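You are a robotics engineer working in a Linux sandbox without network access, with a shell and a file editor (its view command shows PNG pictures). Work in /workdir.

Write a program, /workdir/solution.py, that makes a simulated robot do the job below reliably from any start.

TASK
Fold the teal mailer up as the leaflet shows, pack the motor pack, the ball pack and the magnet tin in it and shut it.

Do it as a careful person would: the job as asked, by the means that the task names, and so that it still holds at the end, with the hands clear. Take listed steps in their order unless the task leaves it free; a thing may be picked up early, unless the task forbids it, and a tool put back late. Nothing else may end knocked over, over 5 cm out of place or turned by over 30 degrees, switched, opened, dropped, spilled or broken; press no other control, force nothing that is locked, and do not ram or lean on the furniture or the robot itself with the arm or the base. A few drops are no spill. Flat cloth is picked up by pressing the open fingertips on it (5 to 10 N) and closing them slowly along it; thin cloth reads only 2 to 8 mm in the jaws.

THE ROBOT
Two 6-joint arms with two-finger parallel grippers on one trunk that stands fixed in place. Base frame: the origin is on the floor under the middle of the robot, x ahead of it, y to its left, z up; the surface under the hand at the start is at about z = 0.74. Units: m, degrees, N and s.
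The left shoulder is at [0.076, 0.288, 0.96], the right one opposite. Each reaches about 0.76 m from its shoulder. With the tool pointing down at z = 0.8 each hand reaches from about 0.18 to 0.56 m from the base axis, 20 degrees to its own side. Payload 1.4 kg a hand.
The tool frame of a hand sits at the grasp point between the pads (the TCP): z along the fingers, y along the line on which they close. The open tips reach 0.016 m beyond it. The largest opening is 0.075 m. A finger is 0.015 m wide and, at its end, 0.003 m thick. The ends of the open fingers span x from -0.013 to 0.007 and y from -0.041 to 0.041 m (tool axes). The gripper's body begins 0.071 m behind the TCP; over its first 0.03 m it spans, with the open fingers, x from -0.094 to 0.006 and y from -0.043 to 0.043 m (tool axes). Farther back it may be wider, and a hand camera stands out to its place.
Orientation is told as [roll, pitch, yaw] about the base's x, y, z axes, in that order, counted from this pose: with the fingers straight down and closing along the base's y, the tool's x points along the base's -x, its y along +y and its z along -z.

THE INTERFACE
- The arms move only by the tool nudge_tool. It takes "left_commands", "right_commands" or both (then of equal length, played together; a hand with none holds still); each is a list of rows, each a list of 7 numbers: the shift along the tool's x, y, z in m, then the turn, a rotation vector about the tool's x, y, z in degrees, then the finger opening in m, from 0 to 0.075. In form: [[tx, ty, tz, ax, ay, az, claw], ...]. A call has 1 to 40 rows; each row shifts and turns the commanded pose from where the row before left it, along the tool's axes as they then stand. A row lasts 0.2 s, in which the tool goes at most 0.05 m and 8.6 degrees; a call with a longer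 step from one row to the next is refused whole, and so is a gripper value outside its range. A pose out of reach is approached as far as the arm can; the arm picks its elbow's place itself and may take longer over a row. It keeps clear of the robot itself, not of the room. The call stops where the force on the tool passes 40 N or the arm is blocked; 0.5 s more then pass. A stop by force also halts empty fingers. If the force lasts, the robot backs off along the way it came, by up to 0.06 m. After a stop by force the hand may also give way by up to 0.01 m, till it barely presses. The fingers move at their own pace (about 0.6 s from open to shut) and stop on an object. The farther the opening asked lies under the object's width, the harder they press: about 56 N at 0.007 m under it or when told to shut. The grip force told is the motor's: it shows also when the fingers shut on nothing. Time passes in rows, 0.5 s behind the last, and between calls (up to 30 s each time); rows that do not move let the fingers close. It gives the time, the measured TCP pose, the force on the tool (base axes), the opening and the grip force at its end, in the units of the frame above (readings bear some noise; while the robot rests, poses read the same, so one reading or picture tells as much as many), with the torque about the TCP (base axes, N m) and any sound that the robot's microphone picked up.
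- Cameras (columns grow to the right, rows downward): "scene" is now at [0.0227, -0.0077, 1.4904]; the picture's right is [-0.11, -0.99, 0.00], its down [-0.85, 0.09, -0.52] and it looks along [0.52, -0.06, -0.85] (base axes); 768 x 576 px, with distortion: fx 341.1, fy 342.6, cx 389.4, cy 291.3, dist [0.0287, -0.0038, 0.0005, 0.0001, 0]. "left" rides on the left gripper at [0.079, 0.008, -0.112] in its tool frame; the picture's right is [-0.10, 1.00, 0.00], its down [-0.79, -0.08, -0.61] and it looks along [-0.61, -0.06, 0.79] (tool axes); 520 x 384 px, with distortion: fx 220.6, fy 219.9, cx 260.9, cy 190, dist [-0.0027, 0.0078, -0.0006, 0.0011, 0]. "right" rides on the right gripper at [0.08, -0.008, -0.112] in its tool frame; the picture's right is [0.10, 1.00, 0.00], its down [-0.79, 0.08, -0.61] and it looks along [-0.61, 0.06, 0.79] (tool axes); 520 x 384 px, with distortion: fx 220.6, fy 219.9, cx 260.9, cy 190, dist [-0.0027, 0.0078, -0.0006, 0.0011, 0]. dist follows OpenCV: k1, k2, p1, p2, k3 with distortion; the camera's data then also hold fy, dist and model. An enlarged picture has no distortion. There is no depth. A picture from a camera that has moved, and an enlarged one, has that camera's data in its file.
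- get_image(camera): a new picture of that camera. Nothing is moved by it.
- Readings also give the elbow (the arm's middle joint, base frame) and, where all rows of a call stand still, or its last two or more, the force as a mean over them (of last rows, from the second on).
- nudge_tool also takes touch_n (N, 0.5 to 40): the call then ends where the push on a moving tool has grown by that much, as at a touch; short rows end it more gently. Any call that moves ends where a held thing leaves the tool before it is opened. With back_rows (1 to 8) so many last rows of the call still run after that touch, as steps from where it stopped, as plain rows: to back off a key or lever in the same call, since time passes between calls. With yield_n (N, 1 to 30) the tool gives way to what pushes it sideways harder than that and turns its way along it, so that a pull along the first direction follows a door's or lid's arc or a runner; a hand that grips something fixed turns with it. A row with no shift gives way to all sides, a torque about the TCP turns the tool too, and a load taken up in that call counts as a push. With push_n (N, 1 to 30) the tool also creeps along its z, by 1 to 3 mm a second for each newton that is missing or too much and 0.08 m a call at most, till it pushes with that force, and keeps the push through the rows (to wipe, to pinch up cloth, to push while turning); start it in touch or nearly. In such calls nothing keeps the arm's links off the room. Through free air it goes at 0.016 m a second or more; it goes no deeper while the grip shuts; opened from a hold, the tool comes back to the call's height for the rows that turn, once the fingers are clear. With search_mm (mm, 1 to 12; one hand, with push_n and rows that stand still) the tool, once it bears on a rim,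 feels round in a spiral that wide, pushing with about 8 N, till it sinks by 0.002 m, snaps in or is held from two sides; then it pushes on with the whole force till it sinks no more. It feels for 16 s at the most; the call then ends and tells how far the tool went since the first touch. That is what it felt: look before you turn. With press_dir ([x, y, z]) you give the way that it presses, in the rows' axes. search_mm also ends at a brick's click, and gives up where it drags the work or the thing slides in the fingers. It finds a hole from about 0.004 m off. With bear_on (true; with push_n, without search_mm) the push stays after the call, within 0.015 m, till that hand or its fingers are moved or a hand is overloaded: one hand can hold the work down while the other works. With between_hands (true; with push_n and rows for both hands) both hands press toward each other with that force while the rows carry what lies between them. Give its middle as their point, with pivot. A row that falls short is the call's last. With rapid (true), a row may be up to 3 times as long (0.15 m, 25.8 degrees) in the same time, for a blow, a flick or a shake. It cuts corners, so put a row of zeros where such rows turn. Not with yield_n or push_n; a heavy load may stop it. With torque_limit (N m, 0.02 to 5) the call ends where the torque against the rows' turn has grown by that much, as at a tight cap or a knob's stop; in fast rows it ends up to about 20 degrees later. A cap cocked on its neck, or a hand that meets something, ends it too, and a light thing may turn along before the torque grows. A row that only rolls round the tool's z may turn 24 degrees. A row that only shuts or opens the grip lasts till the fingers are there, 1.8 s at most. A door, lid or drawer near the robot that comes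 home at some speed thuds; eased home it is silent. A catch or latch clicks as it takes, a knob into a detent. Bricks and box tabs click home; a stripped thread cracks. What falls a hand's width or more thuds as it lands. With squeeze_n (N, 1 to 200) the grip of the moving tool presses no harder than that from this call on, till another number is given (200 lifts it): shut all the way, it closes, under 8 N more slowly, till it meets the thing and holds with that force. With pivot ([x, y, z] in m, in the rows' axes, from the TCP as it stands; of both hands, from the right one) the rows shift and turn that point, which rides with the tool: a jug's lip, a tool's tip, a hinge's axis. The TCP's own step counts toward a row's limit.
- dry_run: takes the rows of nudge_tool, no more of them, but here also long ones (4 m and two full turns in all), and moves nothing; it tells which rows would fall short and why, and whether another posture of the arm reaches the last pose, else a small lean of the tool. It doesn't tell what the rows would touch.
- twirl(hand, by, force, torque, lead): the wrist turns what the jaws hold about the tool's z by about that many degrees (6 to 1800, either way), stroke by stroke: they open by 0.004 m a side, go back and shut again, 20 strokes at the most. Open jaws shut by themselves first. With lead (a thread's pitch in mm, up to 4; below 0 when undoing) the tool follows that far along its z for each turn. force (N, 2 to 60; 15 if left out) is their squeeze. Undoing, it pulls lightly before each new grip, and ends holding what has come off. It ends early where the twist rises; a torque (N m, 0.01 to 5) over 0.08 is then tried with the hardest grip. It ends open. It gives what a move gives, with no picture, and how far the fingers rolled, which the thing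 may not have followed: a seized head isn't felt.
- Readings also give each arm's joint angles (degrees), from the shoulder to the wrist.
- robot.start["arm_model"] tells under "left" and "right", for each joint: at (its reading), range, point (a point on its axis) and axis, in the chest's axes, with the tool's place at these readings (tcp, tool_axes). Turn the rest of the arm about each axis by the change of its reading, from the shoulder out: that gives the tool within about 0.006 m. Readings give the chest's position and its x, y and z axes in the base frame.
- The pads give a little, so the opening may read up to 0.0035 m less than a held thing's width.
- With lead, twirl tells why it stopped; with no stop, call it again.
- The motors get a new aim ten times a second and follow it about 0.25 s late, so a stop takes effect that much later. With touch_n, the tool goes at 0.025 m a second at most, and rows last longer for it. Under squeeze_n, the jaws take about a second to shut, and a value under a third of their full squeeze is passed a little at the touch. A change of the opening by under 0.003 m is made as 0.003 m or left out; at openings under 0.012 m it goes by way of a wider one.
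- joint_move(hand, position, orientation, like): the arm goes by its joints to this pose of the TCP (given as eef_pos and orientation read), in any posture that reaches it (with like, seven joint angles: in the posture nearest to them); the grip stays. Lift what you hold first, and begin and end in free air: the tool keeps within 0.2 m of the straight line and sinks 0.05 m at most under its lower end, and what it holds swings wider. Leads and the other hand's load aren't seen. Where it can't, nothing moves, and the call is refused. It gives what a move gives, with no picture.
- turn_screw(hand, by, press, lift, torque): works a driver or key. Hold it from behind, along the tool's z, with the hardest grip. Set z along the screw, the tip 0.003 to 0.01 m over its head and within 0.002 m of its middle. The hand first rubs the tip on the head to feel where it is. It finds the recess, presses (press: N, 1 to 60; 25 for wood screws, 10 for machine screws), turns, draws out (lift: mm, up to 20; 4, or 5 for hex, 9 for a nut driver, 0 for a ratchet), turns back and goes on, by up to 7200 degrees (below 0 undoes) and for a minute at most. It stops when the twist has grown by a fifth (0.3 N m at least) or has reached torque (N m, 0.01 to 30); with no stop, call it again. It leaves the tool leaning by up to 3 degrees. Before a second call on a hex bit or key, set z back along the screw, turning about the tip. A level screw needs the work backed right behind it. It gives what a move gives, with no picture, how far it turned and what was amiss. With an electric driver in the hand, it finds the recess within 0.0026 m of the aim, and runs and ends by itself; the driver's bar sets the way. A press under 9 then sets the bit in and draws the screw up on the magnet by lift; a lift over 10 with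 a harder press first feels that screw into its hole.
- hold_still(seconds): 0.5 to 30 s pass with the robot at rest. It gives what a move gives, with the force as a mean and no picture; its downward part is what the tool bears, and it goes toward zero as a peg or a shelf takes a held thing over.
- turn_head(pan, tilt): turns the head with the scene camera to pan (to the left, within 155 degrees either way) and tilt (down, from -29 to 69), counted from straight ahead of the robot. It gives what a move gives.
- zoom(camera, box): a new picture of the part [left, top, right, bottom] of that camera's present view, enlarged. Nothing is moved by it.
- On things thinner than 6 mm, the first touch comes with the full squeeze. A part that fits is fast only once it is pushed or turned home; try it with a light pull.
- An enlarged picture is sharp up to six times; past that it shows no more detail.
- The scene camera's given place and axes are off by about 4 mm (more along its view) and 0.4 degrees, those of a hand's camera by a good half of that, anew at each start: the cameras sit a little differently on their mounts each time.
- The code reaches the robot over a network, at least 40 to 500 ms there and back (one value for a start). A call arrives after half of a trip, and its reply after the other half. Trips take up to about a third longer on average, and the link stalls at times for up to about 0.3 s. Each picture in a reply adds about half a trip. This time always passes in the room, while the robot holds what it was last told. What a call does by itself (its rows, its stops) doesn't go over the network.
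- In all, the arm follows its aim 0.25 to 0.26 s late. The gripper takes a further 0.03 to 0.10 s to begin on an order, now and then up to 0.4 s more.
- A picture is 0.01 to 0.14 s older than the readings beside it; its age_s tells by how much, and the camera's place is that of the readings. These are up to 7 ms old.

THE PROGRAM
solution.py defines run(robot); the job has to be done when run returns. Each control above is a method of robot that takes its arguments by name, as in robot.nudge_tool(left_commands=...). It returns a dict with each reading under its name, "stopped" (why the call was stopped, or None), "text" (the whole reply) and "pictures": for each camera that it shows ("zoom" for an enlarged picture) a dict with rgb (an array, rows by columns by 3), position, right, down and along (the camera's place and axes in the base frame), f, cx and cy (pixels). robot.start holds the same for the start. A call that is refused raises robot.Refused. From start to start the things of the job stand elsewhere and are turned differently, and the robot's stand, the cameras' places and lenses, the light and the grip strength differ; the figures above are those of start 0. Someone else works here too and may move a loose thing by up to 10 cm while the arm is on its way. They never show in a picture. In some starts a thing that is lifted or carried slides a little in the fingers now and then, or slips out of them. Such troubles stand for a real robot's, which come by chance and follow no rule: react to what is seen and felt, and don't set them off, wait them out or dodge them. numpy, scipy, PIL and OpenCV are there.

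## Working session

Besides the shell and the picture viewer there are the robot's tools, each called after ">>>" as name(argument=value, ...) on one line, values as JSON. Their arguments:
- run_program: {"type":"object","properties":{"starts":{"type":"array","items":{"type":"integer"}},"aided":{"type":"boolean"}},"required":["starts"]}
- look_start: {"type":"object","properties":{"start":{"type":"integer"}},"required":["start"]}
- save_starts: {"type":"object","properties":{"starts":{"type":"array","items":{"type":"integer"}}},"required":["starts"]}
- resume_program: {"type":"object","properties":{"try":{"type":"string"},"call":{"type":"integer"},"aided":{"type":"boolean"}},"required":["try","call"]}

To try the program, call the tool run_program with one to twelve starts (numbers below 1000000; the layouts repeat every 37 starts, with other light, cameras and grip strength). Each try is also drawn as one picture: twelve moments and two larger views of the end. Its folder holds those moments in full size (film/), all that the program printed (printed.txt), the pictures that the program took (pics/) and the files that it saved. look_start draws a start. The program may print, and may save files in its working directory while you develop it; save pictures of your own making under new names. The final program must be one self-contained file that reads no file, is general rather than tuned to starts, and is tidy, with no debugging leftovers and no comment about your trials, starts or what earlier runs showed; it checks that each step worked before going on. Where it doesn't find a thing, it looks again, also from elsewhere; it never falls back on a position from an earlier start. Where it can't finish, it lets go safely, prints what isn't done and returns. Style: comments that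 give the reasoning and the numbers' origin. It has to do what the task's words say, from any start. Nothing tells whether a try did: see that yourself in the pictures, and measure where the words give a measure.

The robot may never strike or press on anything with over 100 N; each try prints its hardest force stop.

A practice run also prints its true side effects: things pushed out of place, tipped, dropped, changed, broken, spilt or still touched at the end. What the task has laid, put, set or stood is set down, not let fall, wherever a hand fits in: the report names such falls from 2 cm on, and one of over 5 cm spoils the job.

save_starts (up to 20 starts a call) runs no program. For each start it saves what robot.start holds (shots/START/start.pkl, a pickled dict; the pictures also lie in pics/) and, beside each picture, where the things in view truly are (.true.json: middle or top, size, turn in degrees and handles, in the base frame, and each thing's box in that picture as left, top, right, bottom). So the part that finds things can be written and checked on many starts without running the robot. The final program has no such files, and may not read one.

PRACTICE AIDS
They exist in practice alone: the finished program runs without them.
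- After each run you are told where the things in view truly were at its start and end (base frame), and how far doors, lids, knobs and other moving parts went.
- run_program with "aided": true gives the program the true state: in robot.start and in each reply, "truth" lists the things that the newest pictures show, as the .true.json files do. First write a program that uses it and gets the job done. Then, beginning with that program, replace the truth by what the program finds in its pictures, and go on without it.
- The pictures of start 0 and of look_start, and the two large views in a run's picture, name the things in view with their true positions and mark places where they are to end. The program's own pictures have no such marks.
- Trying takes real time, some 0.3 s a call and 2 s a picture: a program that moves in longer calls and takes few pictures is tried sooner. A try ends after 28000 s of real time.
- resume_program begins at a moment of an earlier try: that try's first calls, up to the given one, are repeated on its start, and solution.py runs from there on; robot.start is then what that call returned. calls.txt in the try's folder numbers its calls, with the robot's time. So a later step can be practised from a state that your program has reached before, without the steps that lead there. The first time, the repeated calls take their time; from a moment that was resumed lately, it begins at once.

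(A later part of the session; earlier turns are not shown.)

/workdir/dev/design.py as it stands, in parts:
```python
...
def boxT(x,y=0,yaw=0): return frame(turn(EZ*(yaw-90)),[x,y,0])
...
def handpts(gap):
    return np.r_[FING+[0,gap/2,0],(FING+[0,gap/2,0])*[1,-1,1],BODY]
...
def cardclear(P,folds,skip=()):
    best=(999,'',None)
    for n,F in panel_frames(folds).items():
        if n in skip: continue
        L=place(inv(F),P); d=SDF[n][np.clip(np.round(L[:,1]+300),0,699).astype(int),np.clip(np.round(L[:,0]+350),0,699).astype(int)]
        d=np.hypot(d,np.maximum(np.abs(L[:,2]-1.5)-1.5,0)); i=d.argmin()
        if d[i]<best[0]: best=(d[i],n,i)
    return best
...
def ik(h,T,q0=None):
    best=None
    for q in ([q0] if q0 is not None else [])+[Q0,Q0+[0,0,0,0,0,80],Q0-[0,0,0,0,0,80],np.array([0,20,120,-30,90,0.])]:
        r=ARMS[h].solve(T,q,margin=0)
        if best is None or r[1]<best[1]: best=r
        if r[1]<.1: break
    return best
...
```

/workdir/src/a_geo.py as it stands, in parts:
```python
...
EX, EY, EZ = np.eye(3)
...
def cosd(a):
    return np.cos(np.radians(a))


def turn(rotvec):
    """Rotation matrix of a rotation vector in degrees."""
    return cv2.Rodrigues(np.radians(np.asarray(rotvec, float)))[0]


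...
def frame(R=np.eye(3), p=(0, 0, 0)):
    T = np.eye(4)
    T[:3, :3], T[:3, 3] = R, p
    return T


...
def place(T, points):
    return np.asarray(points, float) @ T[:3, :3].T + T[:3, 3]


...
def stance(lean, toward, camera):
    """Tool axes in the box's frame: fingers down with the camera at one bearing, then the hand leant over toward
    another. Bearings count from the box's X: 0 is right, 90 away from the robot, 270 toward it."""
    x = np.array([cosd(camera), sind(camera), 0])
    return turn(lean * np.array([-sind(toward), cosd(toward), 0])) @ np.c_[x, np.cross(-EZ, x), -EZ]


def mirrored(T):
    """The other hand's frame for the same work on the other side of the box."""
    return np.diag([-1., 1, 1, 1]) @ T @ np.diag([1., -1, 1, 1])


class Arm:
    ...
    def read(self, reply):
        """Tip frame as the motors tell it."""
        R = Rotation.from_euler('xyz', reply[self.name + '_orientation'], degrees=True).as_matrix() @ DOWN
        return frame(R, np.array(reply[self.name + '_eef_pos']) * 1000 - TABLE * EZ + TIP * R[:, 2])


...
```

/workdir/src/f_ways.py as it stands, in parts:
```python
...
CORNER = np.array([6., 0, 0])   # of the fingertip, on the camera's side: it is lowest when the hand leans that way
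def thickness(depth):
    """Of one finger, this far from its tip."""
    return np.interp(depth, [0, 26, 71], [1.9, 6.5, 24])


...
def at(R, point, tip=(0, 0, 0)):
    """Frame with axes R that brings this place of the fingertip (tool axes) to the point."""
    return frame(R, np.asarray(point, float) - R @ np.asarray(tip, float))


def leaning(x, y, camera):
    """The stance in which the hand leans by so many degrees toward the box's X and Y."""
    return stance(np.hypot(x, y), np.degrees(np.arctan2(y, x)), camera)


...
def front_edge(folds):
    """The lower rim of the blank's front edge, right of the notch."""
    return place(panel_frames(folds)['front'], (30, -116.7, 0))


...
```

>>> run_program(starts=[15,0], aided=true)

```text
start 15: the program ran to its end; ended at 530 s after 183 calls; force stops 0; side effects: mailer front is still touched; picture: runs/062_start15/film.png
truly, at the start (base frame, m): teal mailer middle [0.318, -0.01, 0.741], turned -77.0 degrees; motor pack middle [0.284, 0.374, 0.749], turned -171.0 degrees; teal mailer inside top [0.322, -0.009, 0.743], turned -77.0 degrees; ball pack middle [0.372, 0.395, 0.748], turned -21.0 degrees; magnet tin middle [0.344, -0.302, 0.748], turned -139.0 degrees; teal mailer front wall middle [0.235, -0.029, 0.741], turned to 0.0 degrees (shut 90.0, open 0.0); teal mailer right front ear middle [0.264, -0.145, 0.741], turned to -0.0 degrees (shut 90.0, open 0.0); teal mailer right outer wall middle [0.348, -0.136, 0.741], turned to -0.0 degrees (shut 90.0, open 0.0); teal mailer left inner wall middle [0.272, 0.184, 0.741], turned to 0.0 degrees (shut 90.0, open 0.0); teal mailer left wall top middle [0.28, 0.151, 0.741], turned to 0.0 degrees (shut 90.0, open 0.0); teal mailer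 left front ear middle [0.209, 0.087, 0.741], turned to -0.0 degrees (shut 90.0, open 0.0); teal mailer right wall top middle [0.356, -0.17, 0.741], turned to 0.0 degrees (shut 90.0, open 0.0); teal mailer back wall middle [0.402, 0.01, 0.741], turned to -0.0 degrees (shut 90.0, open 0.0); teal mailer left outer wall middle [0.288, 0.117, 0.741], turned to -0.0 degrees (shut 90.0, open 0.0); teal mailer left back ear middle [0.373, 0.125, 0.741], turned to 0.0 degrees (shut 90.0, open 0.0); teal mailer right back ear middle [0.428, -0.106, 0.741], turned to 0.0 degrees (shut 90.0, open 0.0)
truly, at the end (base frame, m): teal mailer middle [0.371, -0.227, 0.852], turned -139.0 degrees; motor pack middle [0.284, 0.374, 0.749], turned -171.0 degrees; teal mailer inside top [0.37, -0.227, 0.848], turned -139.0 degrees; ball pack middle [0.372, 0.395, 0.748], turned -21.0 degrees; magnet tin middle [0.344, -0.381, 0.748], turned 136.0 degrees; teal mailer right front ear middle [0.349, -0.315, 0.941], turned to 91.8 degrees (shut 90.0, open 0.0); teal mailer front wall middle [0.406, -0.238, 0.929], turned to 4.7 degrees (shut 90.0, open 0.0); teal mailer right outer wall middle [0.276, -0.309, 0.884], turned to 0.6 degrees (shut 90.0, open 0.0); teal mailer right back ear middle [0.305, -0.307, 0.837], turned to 87.5 degrees (shut 90.0, open 0.0); teal mailer right wall top middle [0.25, -0.331, 0.892], turned to 0.3 degrees (shut 90.0, open 0.0); teal mailer left front ear middle [0.488, -0.196, 0.895], turned to 89.4 degrees (shut 90.0, open 0.0); teal mailer back wall middle [0.367, -0.245, 0.792], turned to 88.7 degrees (shut 90.0, open 0.0); teal mailer right inner wall middle [0.225, -0.353, 0.9], turned to 0.1 degrees (shut 90.0, open 0.0); teal mailer lid middle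 [0.416, -0.309, 0.774], turned to 13.1 degrees (shut 90.0, open 0.0); teal mailer right lid wing middle [0.335, -0.379, 0.8], turned to 0.1 degrees (shut 90.0, open 0.0); teal mailer left back ear middle [0.446, -0.186, 0.791], turned to 88.5 degrees (shut 90.0, open 0.0)
truly, parts that move: teal mailer front wall turns from 90 (shut) to 0 (open) degrees: 0 at the start, -18.4 to 151.8 on the way, 4.7 at the end; teal mailer right front ear turns from 90 (shut) to 0 (open) degrees: -0 at the start, -42.1 to 155.6 on the way, 91.8 at the end; teal mailer right outer wall turns from 90 (shut) to 0 (open) degrees: -0 at the start, -0 to 3 on the way, 0.6 at the end; teal mailer left inner wall turns from 90 (shut) to 0 (open) degrees: 0 at the start, 0 to 119 on the way, 63.2 at the end; teal mailer left wall top turns from 90 (shut) to 0 (open) degrees: 0 at the start, -0.8 to 67.6 on the way, 37.4 at the end; teal mailer left front ear turns from 90 (shut) to 0 (open) degrees: -0 at the start, -42.1 to 153.3 on the way, 89.4 at the end; teal mailer right wall top turns from 90 (shut) to 0 (open) degrees: 0 at the start, 0 to 0.3 on the way, 0.3 at the end; teal mailer back wall turns from 90 (shut) to 0 (open) degrees: -0 at the start, -0 to 156.2 on the way, 88.7 at the end
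stand the back wall up: the mailer is not as it was expected
 "solution.py", line 1111, in clear_hands
    self.back_out(hand)
    ~~~~~~~~~~~~~^^^^^^
  File "solution.py", line 1094, in back_out
    for by in (80, 50, 25)[T[2, 3] > 170:]:
              ~~~~~~~~~~~~^^^^^^^^^^^^^^^^
TypeError: slice indices must be integers or None or have an __index__ method

start 0: the program ran to its end; ended at 204 s after 175 calls; force stops 0; side effects: none; picture: runs/062_start0/film.png
truly, at the start (base frame, m): teal mailer middle [0.476, -0.097, 0.741], turned -110.0 degrees; motor pack middle [0.436, 0.158, 0.749], turned -73.0 degrees; teal mailer inside top [0.48, -0.098, 0.743], turned -110.0 degrees; ball pack middle [0.551, 0.199, 0.748], turned -28.0 degrees; magnet tin middle [0.491, -0.429, 0.748], turned 140.0 degrees; teal mailer left front ear middle [0.437, 0.043, 0.741], turned to -0.0 degrees (shut 90.0, open 0.0); teal mailer right front ear middle [0.356, -0.18, 0.741], turned to -0.0 degrees (shut 90.0, open 0.0); teal mailer front wall middle [0.396, -0.068, 0.741], turned to 0.0 degrees (shut 90.0, open 0.0); teal mailer right outer wall middle [0.432, -0.219, 0.741], turned to -0.0 degrees (shut 90.0, open 0.0); teal mailer right wall top middle [0.42, -0.252, 0.741], turned to 0.0 degrees (shut 90.0, open 0.0); teal mailer left outer wall middle [0.52, 0.025, 0.741], turned to -0.0 degrees (shut 90.0, open 0.0); teal mailer left wall top middle [0.532, 0.058, 0.741], turned to 0.0 degrees (shut 90.0, open 0.0); teal mailer right inner wall middle [0.408, -0.284, 0.741], turned to 0.0 degrees (shut 90.0, open 0.0); teal mailer left inner wall middle [0.543, 0.09, 0.741], turned to 0.0 degrees (shut 90.0, open 0.0); teal mailer right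 back ear middle [0.515, -0.237, 0.741], turned to 0.0 degrees (shut 90.0, open 0.0); teal mailer left back ear middle [0.595, -0.014, 0.741], turned to 0.0 degrees (shut 90.0, open 0.0)
truly, at the end (base frame, m): teal mailer middle [0.379, -0.007, 0.742], turned -91.0 degrees; motor pack middle [0.518, 0.315, 0.749], turned 29.0 degrees; teal mailer inside top [0.383, -0.007, 0.743], turned -91.0 degrees; ball pack middle [0.551, 0.199, 0.748], turned -28.0 degrees; magnet tin middle [0.491, -0.429, 0.748], turned 140.0 degrees; teal mailer right inner wall middle [0.374, -0.206, 0.742], turned to -0.0 degrees (shut 90.0, open 0.0); teal mailer left inner wall middle [0.384, 0.192, 0.742], turned to -0.0 degrees (shut 90.0, open 0.0); teal mailer right wall top middle [0.375, -0.172, 0.742], turned to 0.9 degrees (shut 90.0, open 0.0); teal mailer left wall top middle [0.383, 0.158, 0.742], turned to 0.4 degrees (shut 90.0, open 0.0); teal mailer right outer wall middle [0.376, -0.137, 0.741], turned to -0.0 degrees (shut 90.0, open 0.0); teal mailer right front ear middle [0.292, -0.124, 0.742], turned to 0.1 degrees (shut 90.0, open 0.0); teal mailer left front ear middle [0.298, 0.114, 0.742], turned to 0.1 degrees (shut 90.0, open 0.0); teal mailer left outer wall middle [0.382, 0.123, 0.741], turned to -0.0 degrees (shut 90.0, open 0.0); teal mailer right back ear middle [0.46, -0.128, 0.742], turned to 0.1 degrees (shut 90.0, open 0.0); teal mailer left back ear middle [0.466, 0.11, 0.742], turned to 0.0 degrees (shut 90.0, open 0.0); teal mailer right lid wing middle [0.546, -0.121, 0.742], turned to 0.0 degrees (shut 90.0, open 0.0)
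truly, parts that move: teal mailer left front ear turns from 90 (shut) to 0 (open) degrees: -0 at the start, -0 to 0.1 on the way, 0.1 at the end; teal mailer right front ear turns from 90 (shut) to 0 (open) degrees: -0 at the start, -0 to 0.1 on the way, 0.1 at the end; teal mailer front wall turns from 90 (shut) to 0 (open) degrees: 0 at the start, 0 to 0.1 on the way, 0.1 at the end; teal mailer right outer wall turns from 90 (shut) to 0 (open) degrees: -0 at the start, -0 to -0 on the way, -0 at the end; teal mailer right wall top turns from 90 (shut) to 0 (open) degrees: 0 at the start, 0 to 0.9 on the way, 0.9 at the end; teal mailer left outer wall turns from 90 (shut) to 0 (open) degrees: -0 at the start, -0 to -0 on the way, -0 at the end; teal mailer left wall top turns from 90 (shut) to 0 (open) degrees: 0 at the start, 0 to 0.4 on the way, 0.4 at the end; teal mailer right inner wall turns from 90 (shut) to 0 (open) degrees: 0 at the start, 0 to 0 on the way, -0 at the end
raise the bottom: the left hand cannot reach [463. -25.  56.]
raise the bottom: the left hand cannot reach [463. -25.  56.]
raise the bottom: the left hand cannot reach [463. -25.  56.]
raise the bottom: the left hand cannot reach [463. -25.  56.]
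raise the bottom: the left hand cannot reach [463. -25.  56.]
raise the bottom: the left hand cannot reach [463. -25.  56.]
raise the bottom: the left hand cannot reach [463. -25.  56.]
raise the bottom: the left hand cannot reach [463. -25.  56.]
Traceback (most recent call last):
  File "solution.py", line 1661, in run
    s.work(); print('DONE')
    ~~~~~~^^
  File "solution.py", line 1570, in work
    raise Trouble(f'could not {name}')
<run_path>.Trouble: could not raise the bottom
```

```bash
cd /workdir; dev/lg 062_start15 | awk '/STEP raise/{f=1} f' | grep -v 'clear_hands\|back_out' | sed 's/e\[\([^]]*\)\]/e[\1]/' | head -150 | cut -c1-170
```

```text
STEP raise the bottom #66 t=90
press_on:1051 #67 | l [-19 91 4] e[1.4 -0.4 -1.6] f[0 0 -10]
press_on:1053 #68 | l [-18 90 2] e[0.6 -0.7 -3.4] f[0 0 -17]
catch_edge:1174 #69 | r [24 -124 4] e[-1.2 -1.4 1.1] f[-3 0 -6]
catch_edge:1177 #70 | r [22 -113 8] e[-3. 5.1 2.1] f[0 7 -2]
catch_edge:1183 #71 | r [18 -69 93] e[-6.8 30.7 6.8] f[2 -1 3]
catch_edge:1186 #73 | r [114 -128 111] e[-0.7 -0.5 -1.5] f[3 0 6]
  ~331/384 #74 box [351.1 -0. 1.8] true-est [0.9 -4. -0.8] tilt 0
STEP raise the bottom #74 t=119
catch_edge:1174 #75 | r [24 -122 4] e[-0.7 0.2 1. ] f[-3 0 -5]
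catch_edge:1177 #76 | r [22 -114 6] e[-2.9 5. 0.7] f[4 7 5]
catch_edge:1183 #77 | r [19 -71 90] e[-6.4 28.2 4.8] f[5 0 8]
catch_edge:1186 #79 | r [117 -129 112] e[1.6 -1.4 -0.7] f[-1 0 -1]
  ~318/383 #80 box [351. -0. 1.8] true-est [1. -4. -0.8] tilt 2
STEP raise the bottom #80 t=140
catch_edge:1174 #81 | r [24 -123 4] e[-1.1 -0.2 1.1] f[-2 0 -4]
catch_edge:1177 #82 | r [23 -115 5] e[-2.1 4.1 -0.3] f[3 7 8]
catch_edge:1183 #83 | r [23 -92 84] e[-1.6 7. -1.1] f[4 6 6]
catch_edge:1186 #85 | r [114 -129 111] e[-0.9 -1.2 -1.7] f[2 -1 7]
  ~312/379 #86 box [351.2 0.1 1.8] true-est [0.8 -3.1 -0.8] tilt 8 R 8
STEP raise the bottom #86 t=161
lift_edge:1198 #87 | r [10 -115 11] e[-2.9 4.4 2.6] f[-1 3 -4]
lift_edge:1200 #88 | r [11 62 159] e[-1.6 4.9 1.7] f[1 0 -1]
lift_edge:1202 #90 | r [75 -93 153] e[2.1 -1.3 -3.6] f[2 -1 6]
lift_edge:1203 #91 | r [271 -11 188] e[1.1 -1.1 -2.5] f[1 0 4]
  ~311/330 #92 box [351.3 0.1 1.8] true-est [19.7 -3.1 -0.8] tilt 50 R 51
STEP fold the front wall #92 t=190
let_go:1077 #93 | l [-20 92 56] e[-1.8 1.6 0.9] f[0 2 1]
let_go:1078 #94 | l [267 -11 188] e[-3.3 -1.2 -2. ] f[2 0 5]
  ~347/369 #95 box [351.3 -0.1 1.8] true-est [18.7 -2.9 -0.8] tilt 49 R 50
fold_front:1218 #96 | r [46 -34 103] e[0.6 -0.6 -2.1] f[6 -8 8] g2.1
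fold_front:1222 #97 | r [45 -41 22] e[-0. -3.8 -1.8] f[2 2 -4] g2.1
fold_front:1226 #99 | r [43 -61 28] e[-1.5 -1.6 -0.6] f[3 0 2] g2.1
fold_front:1227 #100 | r [45 -62 27] e[-0.3 -1.7 -1.4] f[3 0 3] g30.2
fold_front:1228 #101 | r [90 -71 77] e[-1.9 0. -3. ] f[12 -6 22] g30.2
fold_front:1229 #102 | r [270 -8 190] e[0.1 1.6 -0.3] f[1 0 1]
  ~386/469 #103 box [348.7 2.2 1.2] true-est [-0.7 -3.2 -1.2] tilt 0 F 75 B 46
STEP stand the back wall up #103 t=229
press_on:1051 #104 | l [189 29 4] e[1.7 -0.8 -2.4] f[0 0 -8] g19.9
press_on:1053 #105 | l [189 28 2] e[0.5 -1.3 -2.3] f[0 0 -18] g19.9
stand_back:1247 #107 | r [16 -66 162] e[0.6 -0.6 -2. ] f[1 -1 1]
stand_back:1250 #109 | r [17 9 48] e[1.7 -16.4 0.9] f[0 1 -4]
overbend:1234 #110 | r [17 -2 34] e[1.8 -11.1 2. ] f[0 -3 -17]
stand_back:1252 #112 | r [193 56 243] e[-1.8 0.1 -1. ] f[1 -1 2]
stand_back:1255 #113 | r [267 -9 189] e[-2.5 1.2 -1.1] f[2 0 4]
  ~303/428 #114 box [340.2 3.2 -1. ] true-est [-0.2 -3.2 -1. ] tilt 0 F 75(67!) B 94 LBE -32 RBE -32
STEP stand the front wall up #114 t=280
stand_front:1263 #115 | r [34 -27 46] e[-0.8 -1.7 -1. ] f[1 2 -3]
overbend:1234 #116 | r [36 -12 30] e[1.2 -3.3 -1.9] f[-1 6 -18]
stand_front:1266 #118 | r [37 -71 108] e[2.1 0.3 -4.6] f[4 -2 11]
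stand_front:1268 #119 | r [270 -14 186] e[-0.4 -3.6 -3.6] f[2 0 7]
  ~370/426 #120 box [340.8 3. -0.9] true-est [-0.8 -3. -1.1] tilt 0 F 90 B 94 LID 3 LFE -21 LBE -32 RFE -21 RBE -32
STEP fold the right back ear in #120 t=309
let_go:1077 #121 | l [187 29 54] e[-2. -1.1 -1.3] f[2 -1 5] g19.9
let_go:1078 #122 | l [270 -10 191] e[-0.4 0.5 0.8] f[0 0 -2]
  ~384/443 #123 box [340.8 3.1 -0.9] true-est [-0.8 -3.1 -1.1] tilt 0 F 90 B 94 LID 3 LFE -21 LBE -32 RFE -21 RBE -32
hold_front:1062 #124 | l [45 -56 31] e[0.3 -1.3 1.5] f[-4 1 -7] g2.1
hold_front:1067 #125 | l [44 -54 32] e[-1.3 -0. 2.1] f[-3 1 -5] g2.1
hold_front:1070 #126 | l [46 -55 29] e[1. -1.3 -0.5] f[-3 0 -17] g2.1
  ~288/347 #127 box [384.7 -2. 0.2] true-est [-0.7 -4. -1.2] tilt 0 F 89 B 92 LFE -21 LBE -32 RFE -21 RBE -32
swing:1280 #128 | r [87 18 27] e[-2.9 0.6 1.2] f[4 -2 4]
swing:1283 #130 | r [190 -1 78] e[0.7 0.3 -2. ] f[4 -2 2]
  ~284/339 #131 box [384.6 -2. 0.1] true-est [-0.6 -4. -1.1] tilt 0 F 89 B 89 LFE -21 LBE -32 RFE -21 RBE 63
STEP fold the right back ear in #131 t=338
swing:1280 #132 | r [63 37 33] e[-4. 5.9 4.7] f[1 0 2]
swing:1283 #134 | r [173 -9 86] e[-1.7 2.8 -2.9] f[14 -17 29]
  ~201/337 #135 box [384.7 -2.2 0.1] true-est [-0.7 -3.8 -1.1] tilt 0 F 89 B 89(78!) LFE -21 LBE -32 RFE -21 RBE 89
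STEP fold the right front ear in #135 t=359
swing:1280 #136 | r [69 -36 27] e[0.6 -7.6 -1.6] f[1 -1 2]
swing:1283 #138 | r [175 -41 85] e[-2.7 -0.6 -3.6] f[11 -6 17]
  ~203/340 #139 box [384.8 -2.3 0.2] true-est [-0.8 -3.7 -0.2] tilt 0 F 89 B 89(78!) LFE -21 LBE -32 LO -3 RFE 94 RBE 90
STEP fold the left back ear in #139 t=380
let_go:1080 #140 | l [44 -55 31] e[-3.6 0.4 2.3] f[-1 0 -2] g2.1
let_go:1081 #141 | l [45 -55 32] e[-2.8 0.1 2.6] f[-2 0 -5] g24.1
let_go:1082 #142 | l [82 -57 78] e[-0.6 -1.6 -0. ] f[0 0 -1] g24.1
let_go:1083 #143 | l [267 -8 187] e[-2.9 2. -3. ] f[2 0 7]
  ~274/451 #144 box [384.6 -2.4 0.5] true-est [-0.6 -4.6 -0.5] tilt 0 F 89 B 89(79!) LID 3 LFE -21 LBE -33 RFE 93 RBE 89 RO -3
hold_front:1062 #145 | r [43 -55 26] e[-2.5 -0.1 -3.5] f[6 -1 14] g2.1
hold_front:1067 #146 | r [44 -55 27] e[-1. -0.6 -3.5] f[6 -1 12] g2.1
hold_front:1070 #147 | r [46 -54 25] e[0.8 0.4 -5. ] f[4 -1 -2] g2.1
  ~211/346 #148 box [384.6 -0.5 -0.1] true-est [-0.6 -4.5 -0.9] tilt 0 F 89 B 88(79!) LID 4 LFE -21 LBE -34 RFE 93 RBE 89 RO -3
swing:1280 #149 | l [89 19 32] e[-1.2 0.2 3.8] f[-8 4 -4]
swing:1283 #151 | l [188 -2 81] e[-1.5 -1.7 -0.7] f[3 -2 3]
  ~279/330 #152 box [384.6 -0.8 -0.2] true-est [-0.6 -4.2 -0.8] tilt 0 F 89 B 88 LID 3 LFE -21 LBE 64 RFE 93 RBE 89
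STEP fold the left back ear in #152 t=408
swing:1280 #153 | l [64 37 32] e[-2.9 5.8 4.1] f[1 0 3]
swing:1283 #155 | l [175 -9 90] e[0.5 1.8 0.3] f[2 -2 4]
  ~195/330 #156 box [384.7 -1. -0.4] true-est [-0.7 -4. -0.6] tilt 0 F 89 B 88(77!) LID 3 LFE -21 LBE 90 LO -3 RFE 93 RBE 89
STEP fold the left front ear in #156 t=429
swing:1280 #157 | l [69 -35 29] e[-0.4 -5.9 0.8] f[-1 0 -1]
swing:1283 #159 | l [178 -40 88] e[0.2 -0. -0.1] f[-1 1 0]
  ~198/337 #160 box [385.2 -1.6 -0.5] true-est [-1.2 -3.4 -0.5] tilt 0 F 89 B 88(77!) LID 3 LFE 92 LBE 89 LO -3 RFE 93 RBE 89
STEP fold the left side #160 t=450
fold_side:1305 #161 | r [49 -53 41] e[1.1 0.3 -3.3] f[4 -1 9] g2.1 | l [250 -6 89] e[0.1 -0.2 -0.7] f[0 0 1]
fold_side:1306 #162 | l [213 -5 4] e[-0.4 0.8 -0.5] f[1 0 1]
fold_side:1307 #163 | r [48 -54 24] e[2.6 -1.3 -5.3] f[3 -1 -3] g2.1
fold_side:1308 #164 | l [79 -8 37] e[-1.6 -1.7 0.4] f[0 2 -5] g37.6
fold_side:1309 #165 | l [85 -3 20] e[-1.7 2.6 1.9] f[0 0 -2] g25.8
fold_side:1310 #166 | l [94 -3 19] e[-1. 3.3 1.5] f[0 0 0] g8.4
fold_side:1313 #167 | l [94 -3 19] e[-1.2 3. 1.5] f[0 -1 0] g8.8
fold_side:1314 #168 | l [94 -4 10] e[-0.8 2.1 0.1] f[0 1 -11] g9.0
fold_side:1315 #169 | l [92 -3 16] e[-3.2 2.8 1.9] f[0 1 -1] g26.0
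fold_side:1316 #170 | l [94 -45 79] e[-0.3 4.3 -2.5] f[2 -6 14] g26.0
fold_side:1317 #171 | l [270 -9 190] e[-0.4 0.7 -0.4] f[0 -1 0]
  ~253/339 #172 box [385.7 -4.6 -1. ] true-est [-0.7 -4.4 -1. ] tilt 0 F 88 B 81 LFE 90 LBE 90 LO 50 LT 80 LI 99(68!) RFE 93 RBE 89
STEP stand the back wall up #172 t=479
press_on:1051 #173 | l [192 25 2] e[4.4 -4.7 -4.6] f[0 0 -6] g19.9
press_on:1053 #174 | l [192 24 0] e[0.1 -1.6 -2.6] f[0 0 -18] g19.9
stand_back:1247 #175 | r [16 -67 161] e[0.9 -1.6 -3.3] f[1 0 4] g2.1
stand_back:1250 #177 | r [13 16 51] e[-1.7 -9.1 4.1] f[0 0 -7] g2.3
overbend:1234 #178 | r [-4 10 36] e[-18.5 0.7 3.8] f[6 -3 -14] g5.5
stand_back:1252 #180 | r [198 58 239] e[3.3 2.4 -4.3] f[2 -1 5] g2.1
stand_back:1255 #181 | r [259 -6 192] e[-11. 4.1 2.4] f[5 -1 2] g2.1
  ~LOOKFAIL #182 box [385.7 -4.6 -1. ] true-est [-14.7 -222.4 -48. ] tilt 109 F 88(5!) B 92 LID 0(13!) LFE 90 LBE -27(88!) LO 50 LT 80 LI 99 RFE 93 RBE -27(88!)
RECOVER Trouble: the mailer is not as it was expected
Trouble: the mailer is not as it was expected
During handling of the above exception, another exception occurred:
TypeError: slice indices must be integers or None or have an __index__ method
END #183 real 418 s
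```

View /workdir/runs/062_start15/film.png

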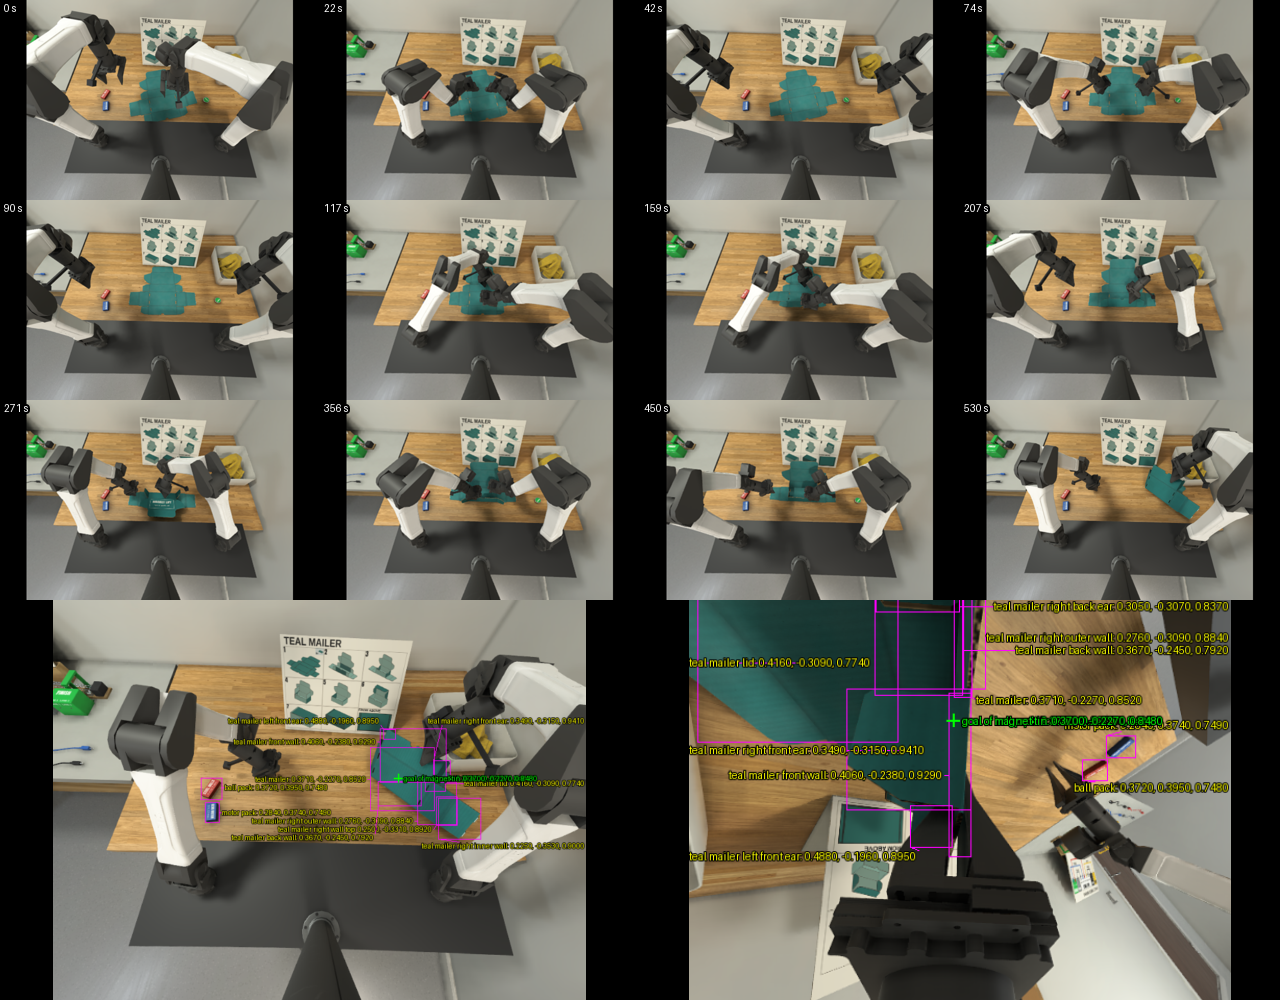

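```bash
cd /workdir; sed -n 60,107p dev/design.py | cut -c1-220; cat > /tmp/a.py <<'E'
exec(open('/workdir/dev/design.py').read())
res=[]
Rr=turn(EX*6)@stance(35,0,0); d=18/cosd(35)
Tr=at(Rr,front_edge({'bottom':95}),(6,-thickness(d),-d))
for lx in (20,30,40,48):
  for ly in (8,12,16,20):
    for cam in (-40,-20,0,20):
      for X in (-15,5):
        R=leaning(lx,ly,cam); T=at(R,(X,90,3),CORNER); out=[]
        for xc,z in ((377,0),(377,40),(335,0)):
            q,e=ik('left',boxT(xc)@mirrored(frame(p=z*EZ)@T)); lim=ARMS['left'].limits; m=np.minimum(q-lim[:,0],lim[:,1]-q); out.append(min(m.min()-e,q[2]-15))
        P=place(mirrored(T),handpts(0)[-handpts(0)[:,2]>25]); c=cardclear(P,{'bottom':95},skip=('back','lid','tuck','left wing','right wing','left back ear','right back ear'))[0]
        Pr=place(Tr,handpts(0)[::7]); from scipy.spatial import cKDTree; h=cKDTree(Pr).query(P[::3])[0].min()
        res.append((round(min(min(out),c+3,h-25,P[:,2].min()+5)),lx,ly,cam,X,np.round(out),round(c),round(h),round(P[:,2].min())))
for r in sorted(res,key=lambda r:-r[0])[:12]: print(r)
E
python3 /tmp/a.py
```

```text
        L=handpts(gap); far=-L[:,2]>near; P=place(T,L[far])
        d,n,i=cardclear(P,folds,v[2] if len(v)>2 else ()); out[h[0]+' card']=(d,n+' '+str(L[far][i].round().astype(int)))
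        out[h[0]+' table']=(P[:,2].min(),'')
        S[h]=skel(h,q,gap); out[h[0]+' body']=bodyclear(*S[h])
        A,k=S[h]; out[h[0]+' link']=min((cardclear(place(inv(B),A[k==j]),folds)[0]-RAD[j],PARTS[j]) for j in (2,3))
    if len(S)==2:
        (A,a),(C,c)=S['left'],S['right']; D=np.linalg.norm(A[:,None]-C,axis=2)-RAD[a][:,None]-RAD[c]; i,j=np.unravel_index(D.argmin(),D.shape)
        out['arms']=(D.min()-20,PARTS[a[i]]+'-'+PARTS[c[j]])
    return out
def show(tag,o): print(tag,' | '.join('%s %.0f %s'%(k,v[0],v[1]) for k,v in o.items() if v[0]<25 or 'joint' in k))
def draw(folds,hands,az=-60,el=25,size=420,span=520,ctr=(0,20,80),items=()):
    f=-np.array([cosd(el)*cosd(az),cosd(el)*sind(az),sind(el)]); r=unit(np.cross(f,EZ)); V=np.c_[r,np.cross(f,r),f]
    im=np.full((size,size,3),235,np.uint8); Z=np.full((size,size),1e9); to=lambda P:(np.asarray(P)-ctr)@V*[size/span,size/span,1]+[size/2,size/2,0]
    yy,xx=np.mgrid[:size,:size]
    def poly(P,col):
        u=to(P); n=np.cross(u-u.mean(0),np.roll(u,-1,0)-u.mean(0)).sum(0)
        if abs(n[2])<1e-6: return
        m=np.zeros((size,size),np.uint8); cv2.fillPoly(m,[np.int32(u[:,:2]*16)],1,shift=4); cv2.polylines(m,[np.int32(u[:,:2]*16)],True,2,1,shift=4)
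        z=np.clip(u[0,2]-(n[0]*(xx-u[0,0])+n[1]*(yy-u[0,1]))/n[2],u[:,2].min(),u[:,2].max()); k=(m>0)&(z<Z); Z[k]=z[k]
        N=unit(np.cross(P-P.mean(0),np.roll(P,-1,0)-P.mean(0)).sum(0)); im[k]=np.array(col)*(.6+.4*abs(N@unit([.3,-.5,.8]))); im[k&(m==2)]=np.array(col)*.35
    for n,F in panel_frames(folds).items(): o=PANELS[n][3]; poly(place(F,np.c_[o,np.full(len(o),1.5)]),(170,160,40))
    from scipy.spatial import ConvexHull
    for h,v in hands.items():
        T,g=v[0],v[1]/2
        fg=np.array([(x,y,-z) for z,xm,th in ((0,-5,1.9),(26,-29,6.5),(66,-60,22),(87,-60,24)) for x in (xm,6) for y in (g,g+th)])
        for pts in (fg,fg*[1,-1,1],_boxpts([-94,-43,-104],[6,43,-87],200),_cyl([-44,0,-104],[-44,0,-215],32,6)[[*range(6),*range(-6,0)]],_boxpts([70,-22,-153],[100,22,-120],200)):
            P=place(T,pts)
            for s in ConvexHull(P).simplices: poly(P[s],(90,90,230) if h=='right' else (90,200,230))
    return im
def sheet(ims,cols,name='/tmp/m.png'):
    ims=list(ims); ims+=[ims[0]*0]*(-len(ims)%cols); cv2.imwrite(name,np.vstack([np.hstack(ims[i:i+cols]) for i in range(0,len(ims),cols)]))
def search(f,x0,sig,n=400,seed=0):
    rng=np.random.default_rng(seed); x=np.array(x0,float); b=f(x); sig=np.array(sig,float)
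    for i in range(n):
        y=x+sig*rng.normal(size=len(x))*(rng.random(len(x))<.6)*(1.05-i/n)**1.5; v=f(y)
        if v>b: x,b=y,v
    return x,b
def worst(o,cap=30): return -np.log(sum(np.exp(-min(v[0],cap)/2) for v in o.values()))*2
lv=leaning
import itertools
def dp(ev,angles,grids,smooth=.12,cap=20):
    """ev(a,x)->margins; best smooth chain of stances over the angles"""
    X=np.array(list(itertools.product(*grids)),float); D=np.linalg.norm((X[:,None]-X)*([1,1,.5]+[1]*9)[:X.shape[1]],axis=2)
    C=np.array([[np.exp((cap-worst(ev(a,x),cap+6))/6) for x in X] for a in angles]); tot=C[0]; back=[]
    for c in C[1:]: M=tot[None]+smooth*D+smooth*D**2/30; back.append(M.argmin(1)); tot=M.min(1)+c
    i=[tot.argmin()]
    for b in back[::-1]: i.append(b[i[-1]])
    for a,j in zip(angles,i[::-1]): show('%s %s'%(a,X[j].astype(int)),ev(a,X[j]))
(10, 48, 16, 0, 5, array([38., 36., 38.]), 8, 35, 5)
(10, 48, 20, -20, -15, array([19., 17., 36.]), 7, 64, 11)
(10, 48, 20, -20, 5, array([24., 19., 36.]), 7, 69, 11)
(7, 40, 20, 0, 5, array([22., 16., 38.]), 15, 32, 21)
(7, 48, 20, 0, -15, array([32., 26., 36.]), 14, 33, 2)
(7, 48, 20, 0, 5, array([31., 25., 36.]), 14, 42, 2)
(6, 40, 20, 0, -15, array([20., 15., 38.]), 15, 31, 21)
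(5, 40, 16, -20, -15, array([23., 20., 43.]), 2, 51, 20)
(5, 40, 16, -20, 5, array([28., 22., 43.]), 2, 55, 20)
(5, 48, 12, 0, 5, array([39., 39., 40.]), 3, 30, 8)
(4, 20, 12, 0, 5, array([18., 10., 33.]), 2, 29, 27)
(4, 48, 16, -20, -15, array([35., 32., 38.]), 1, 55, 12)
```

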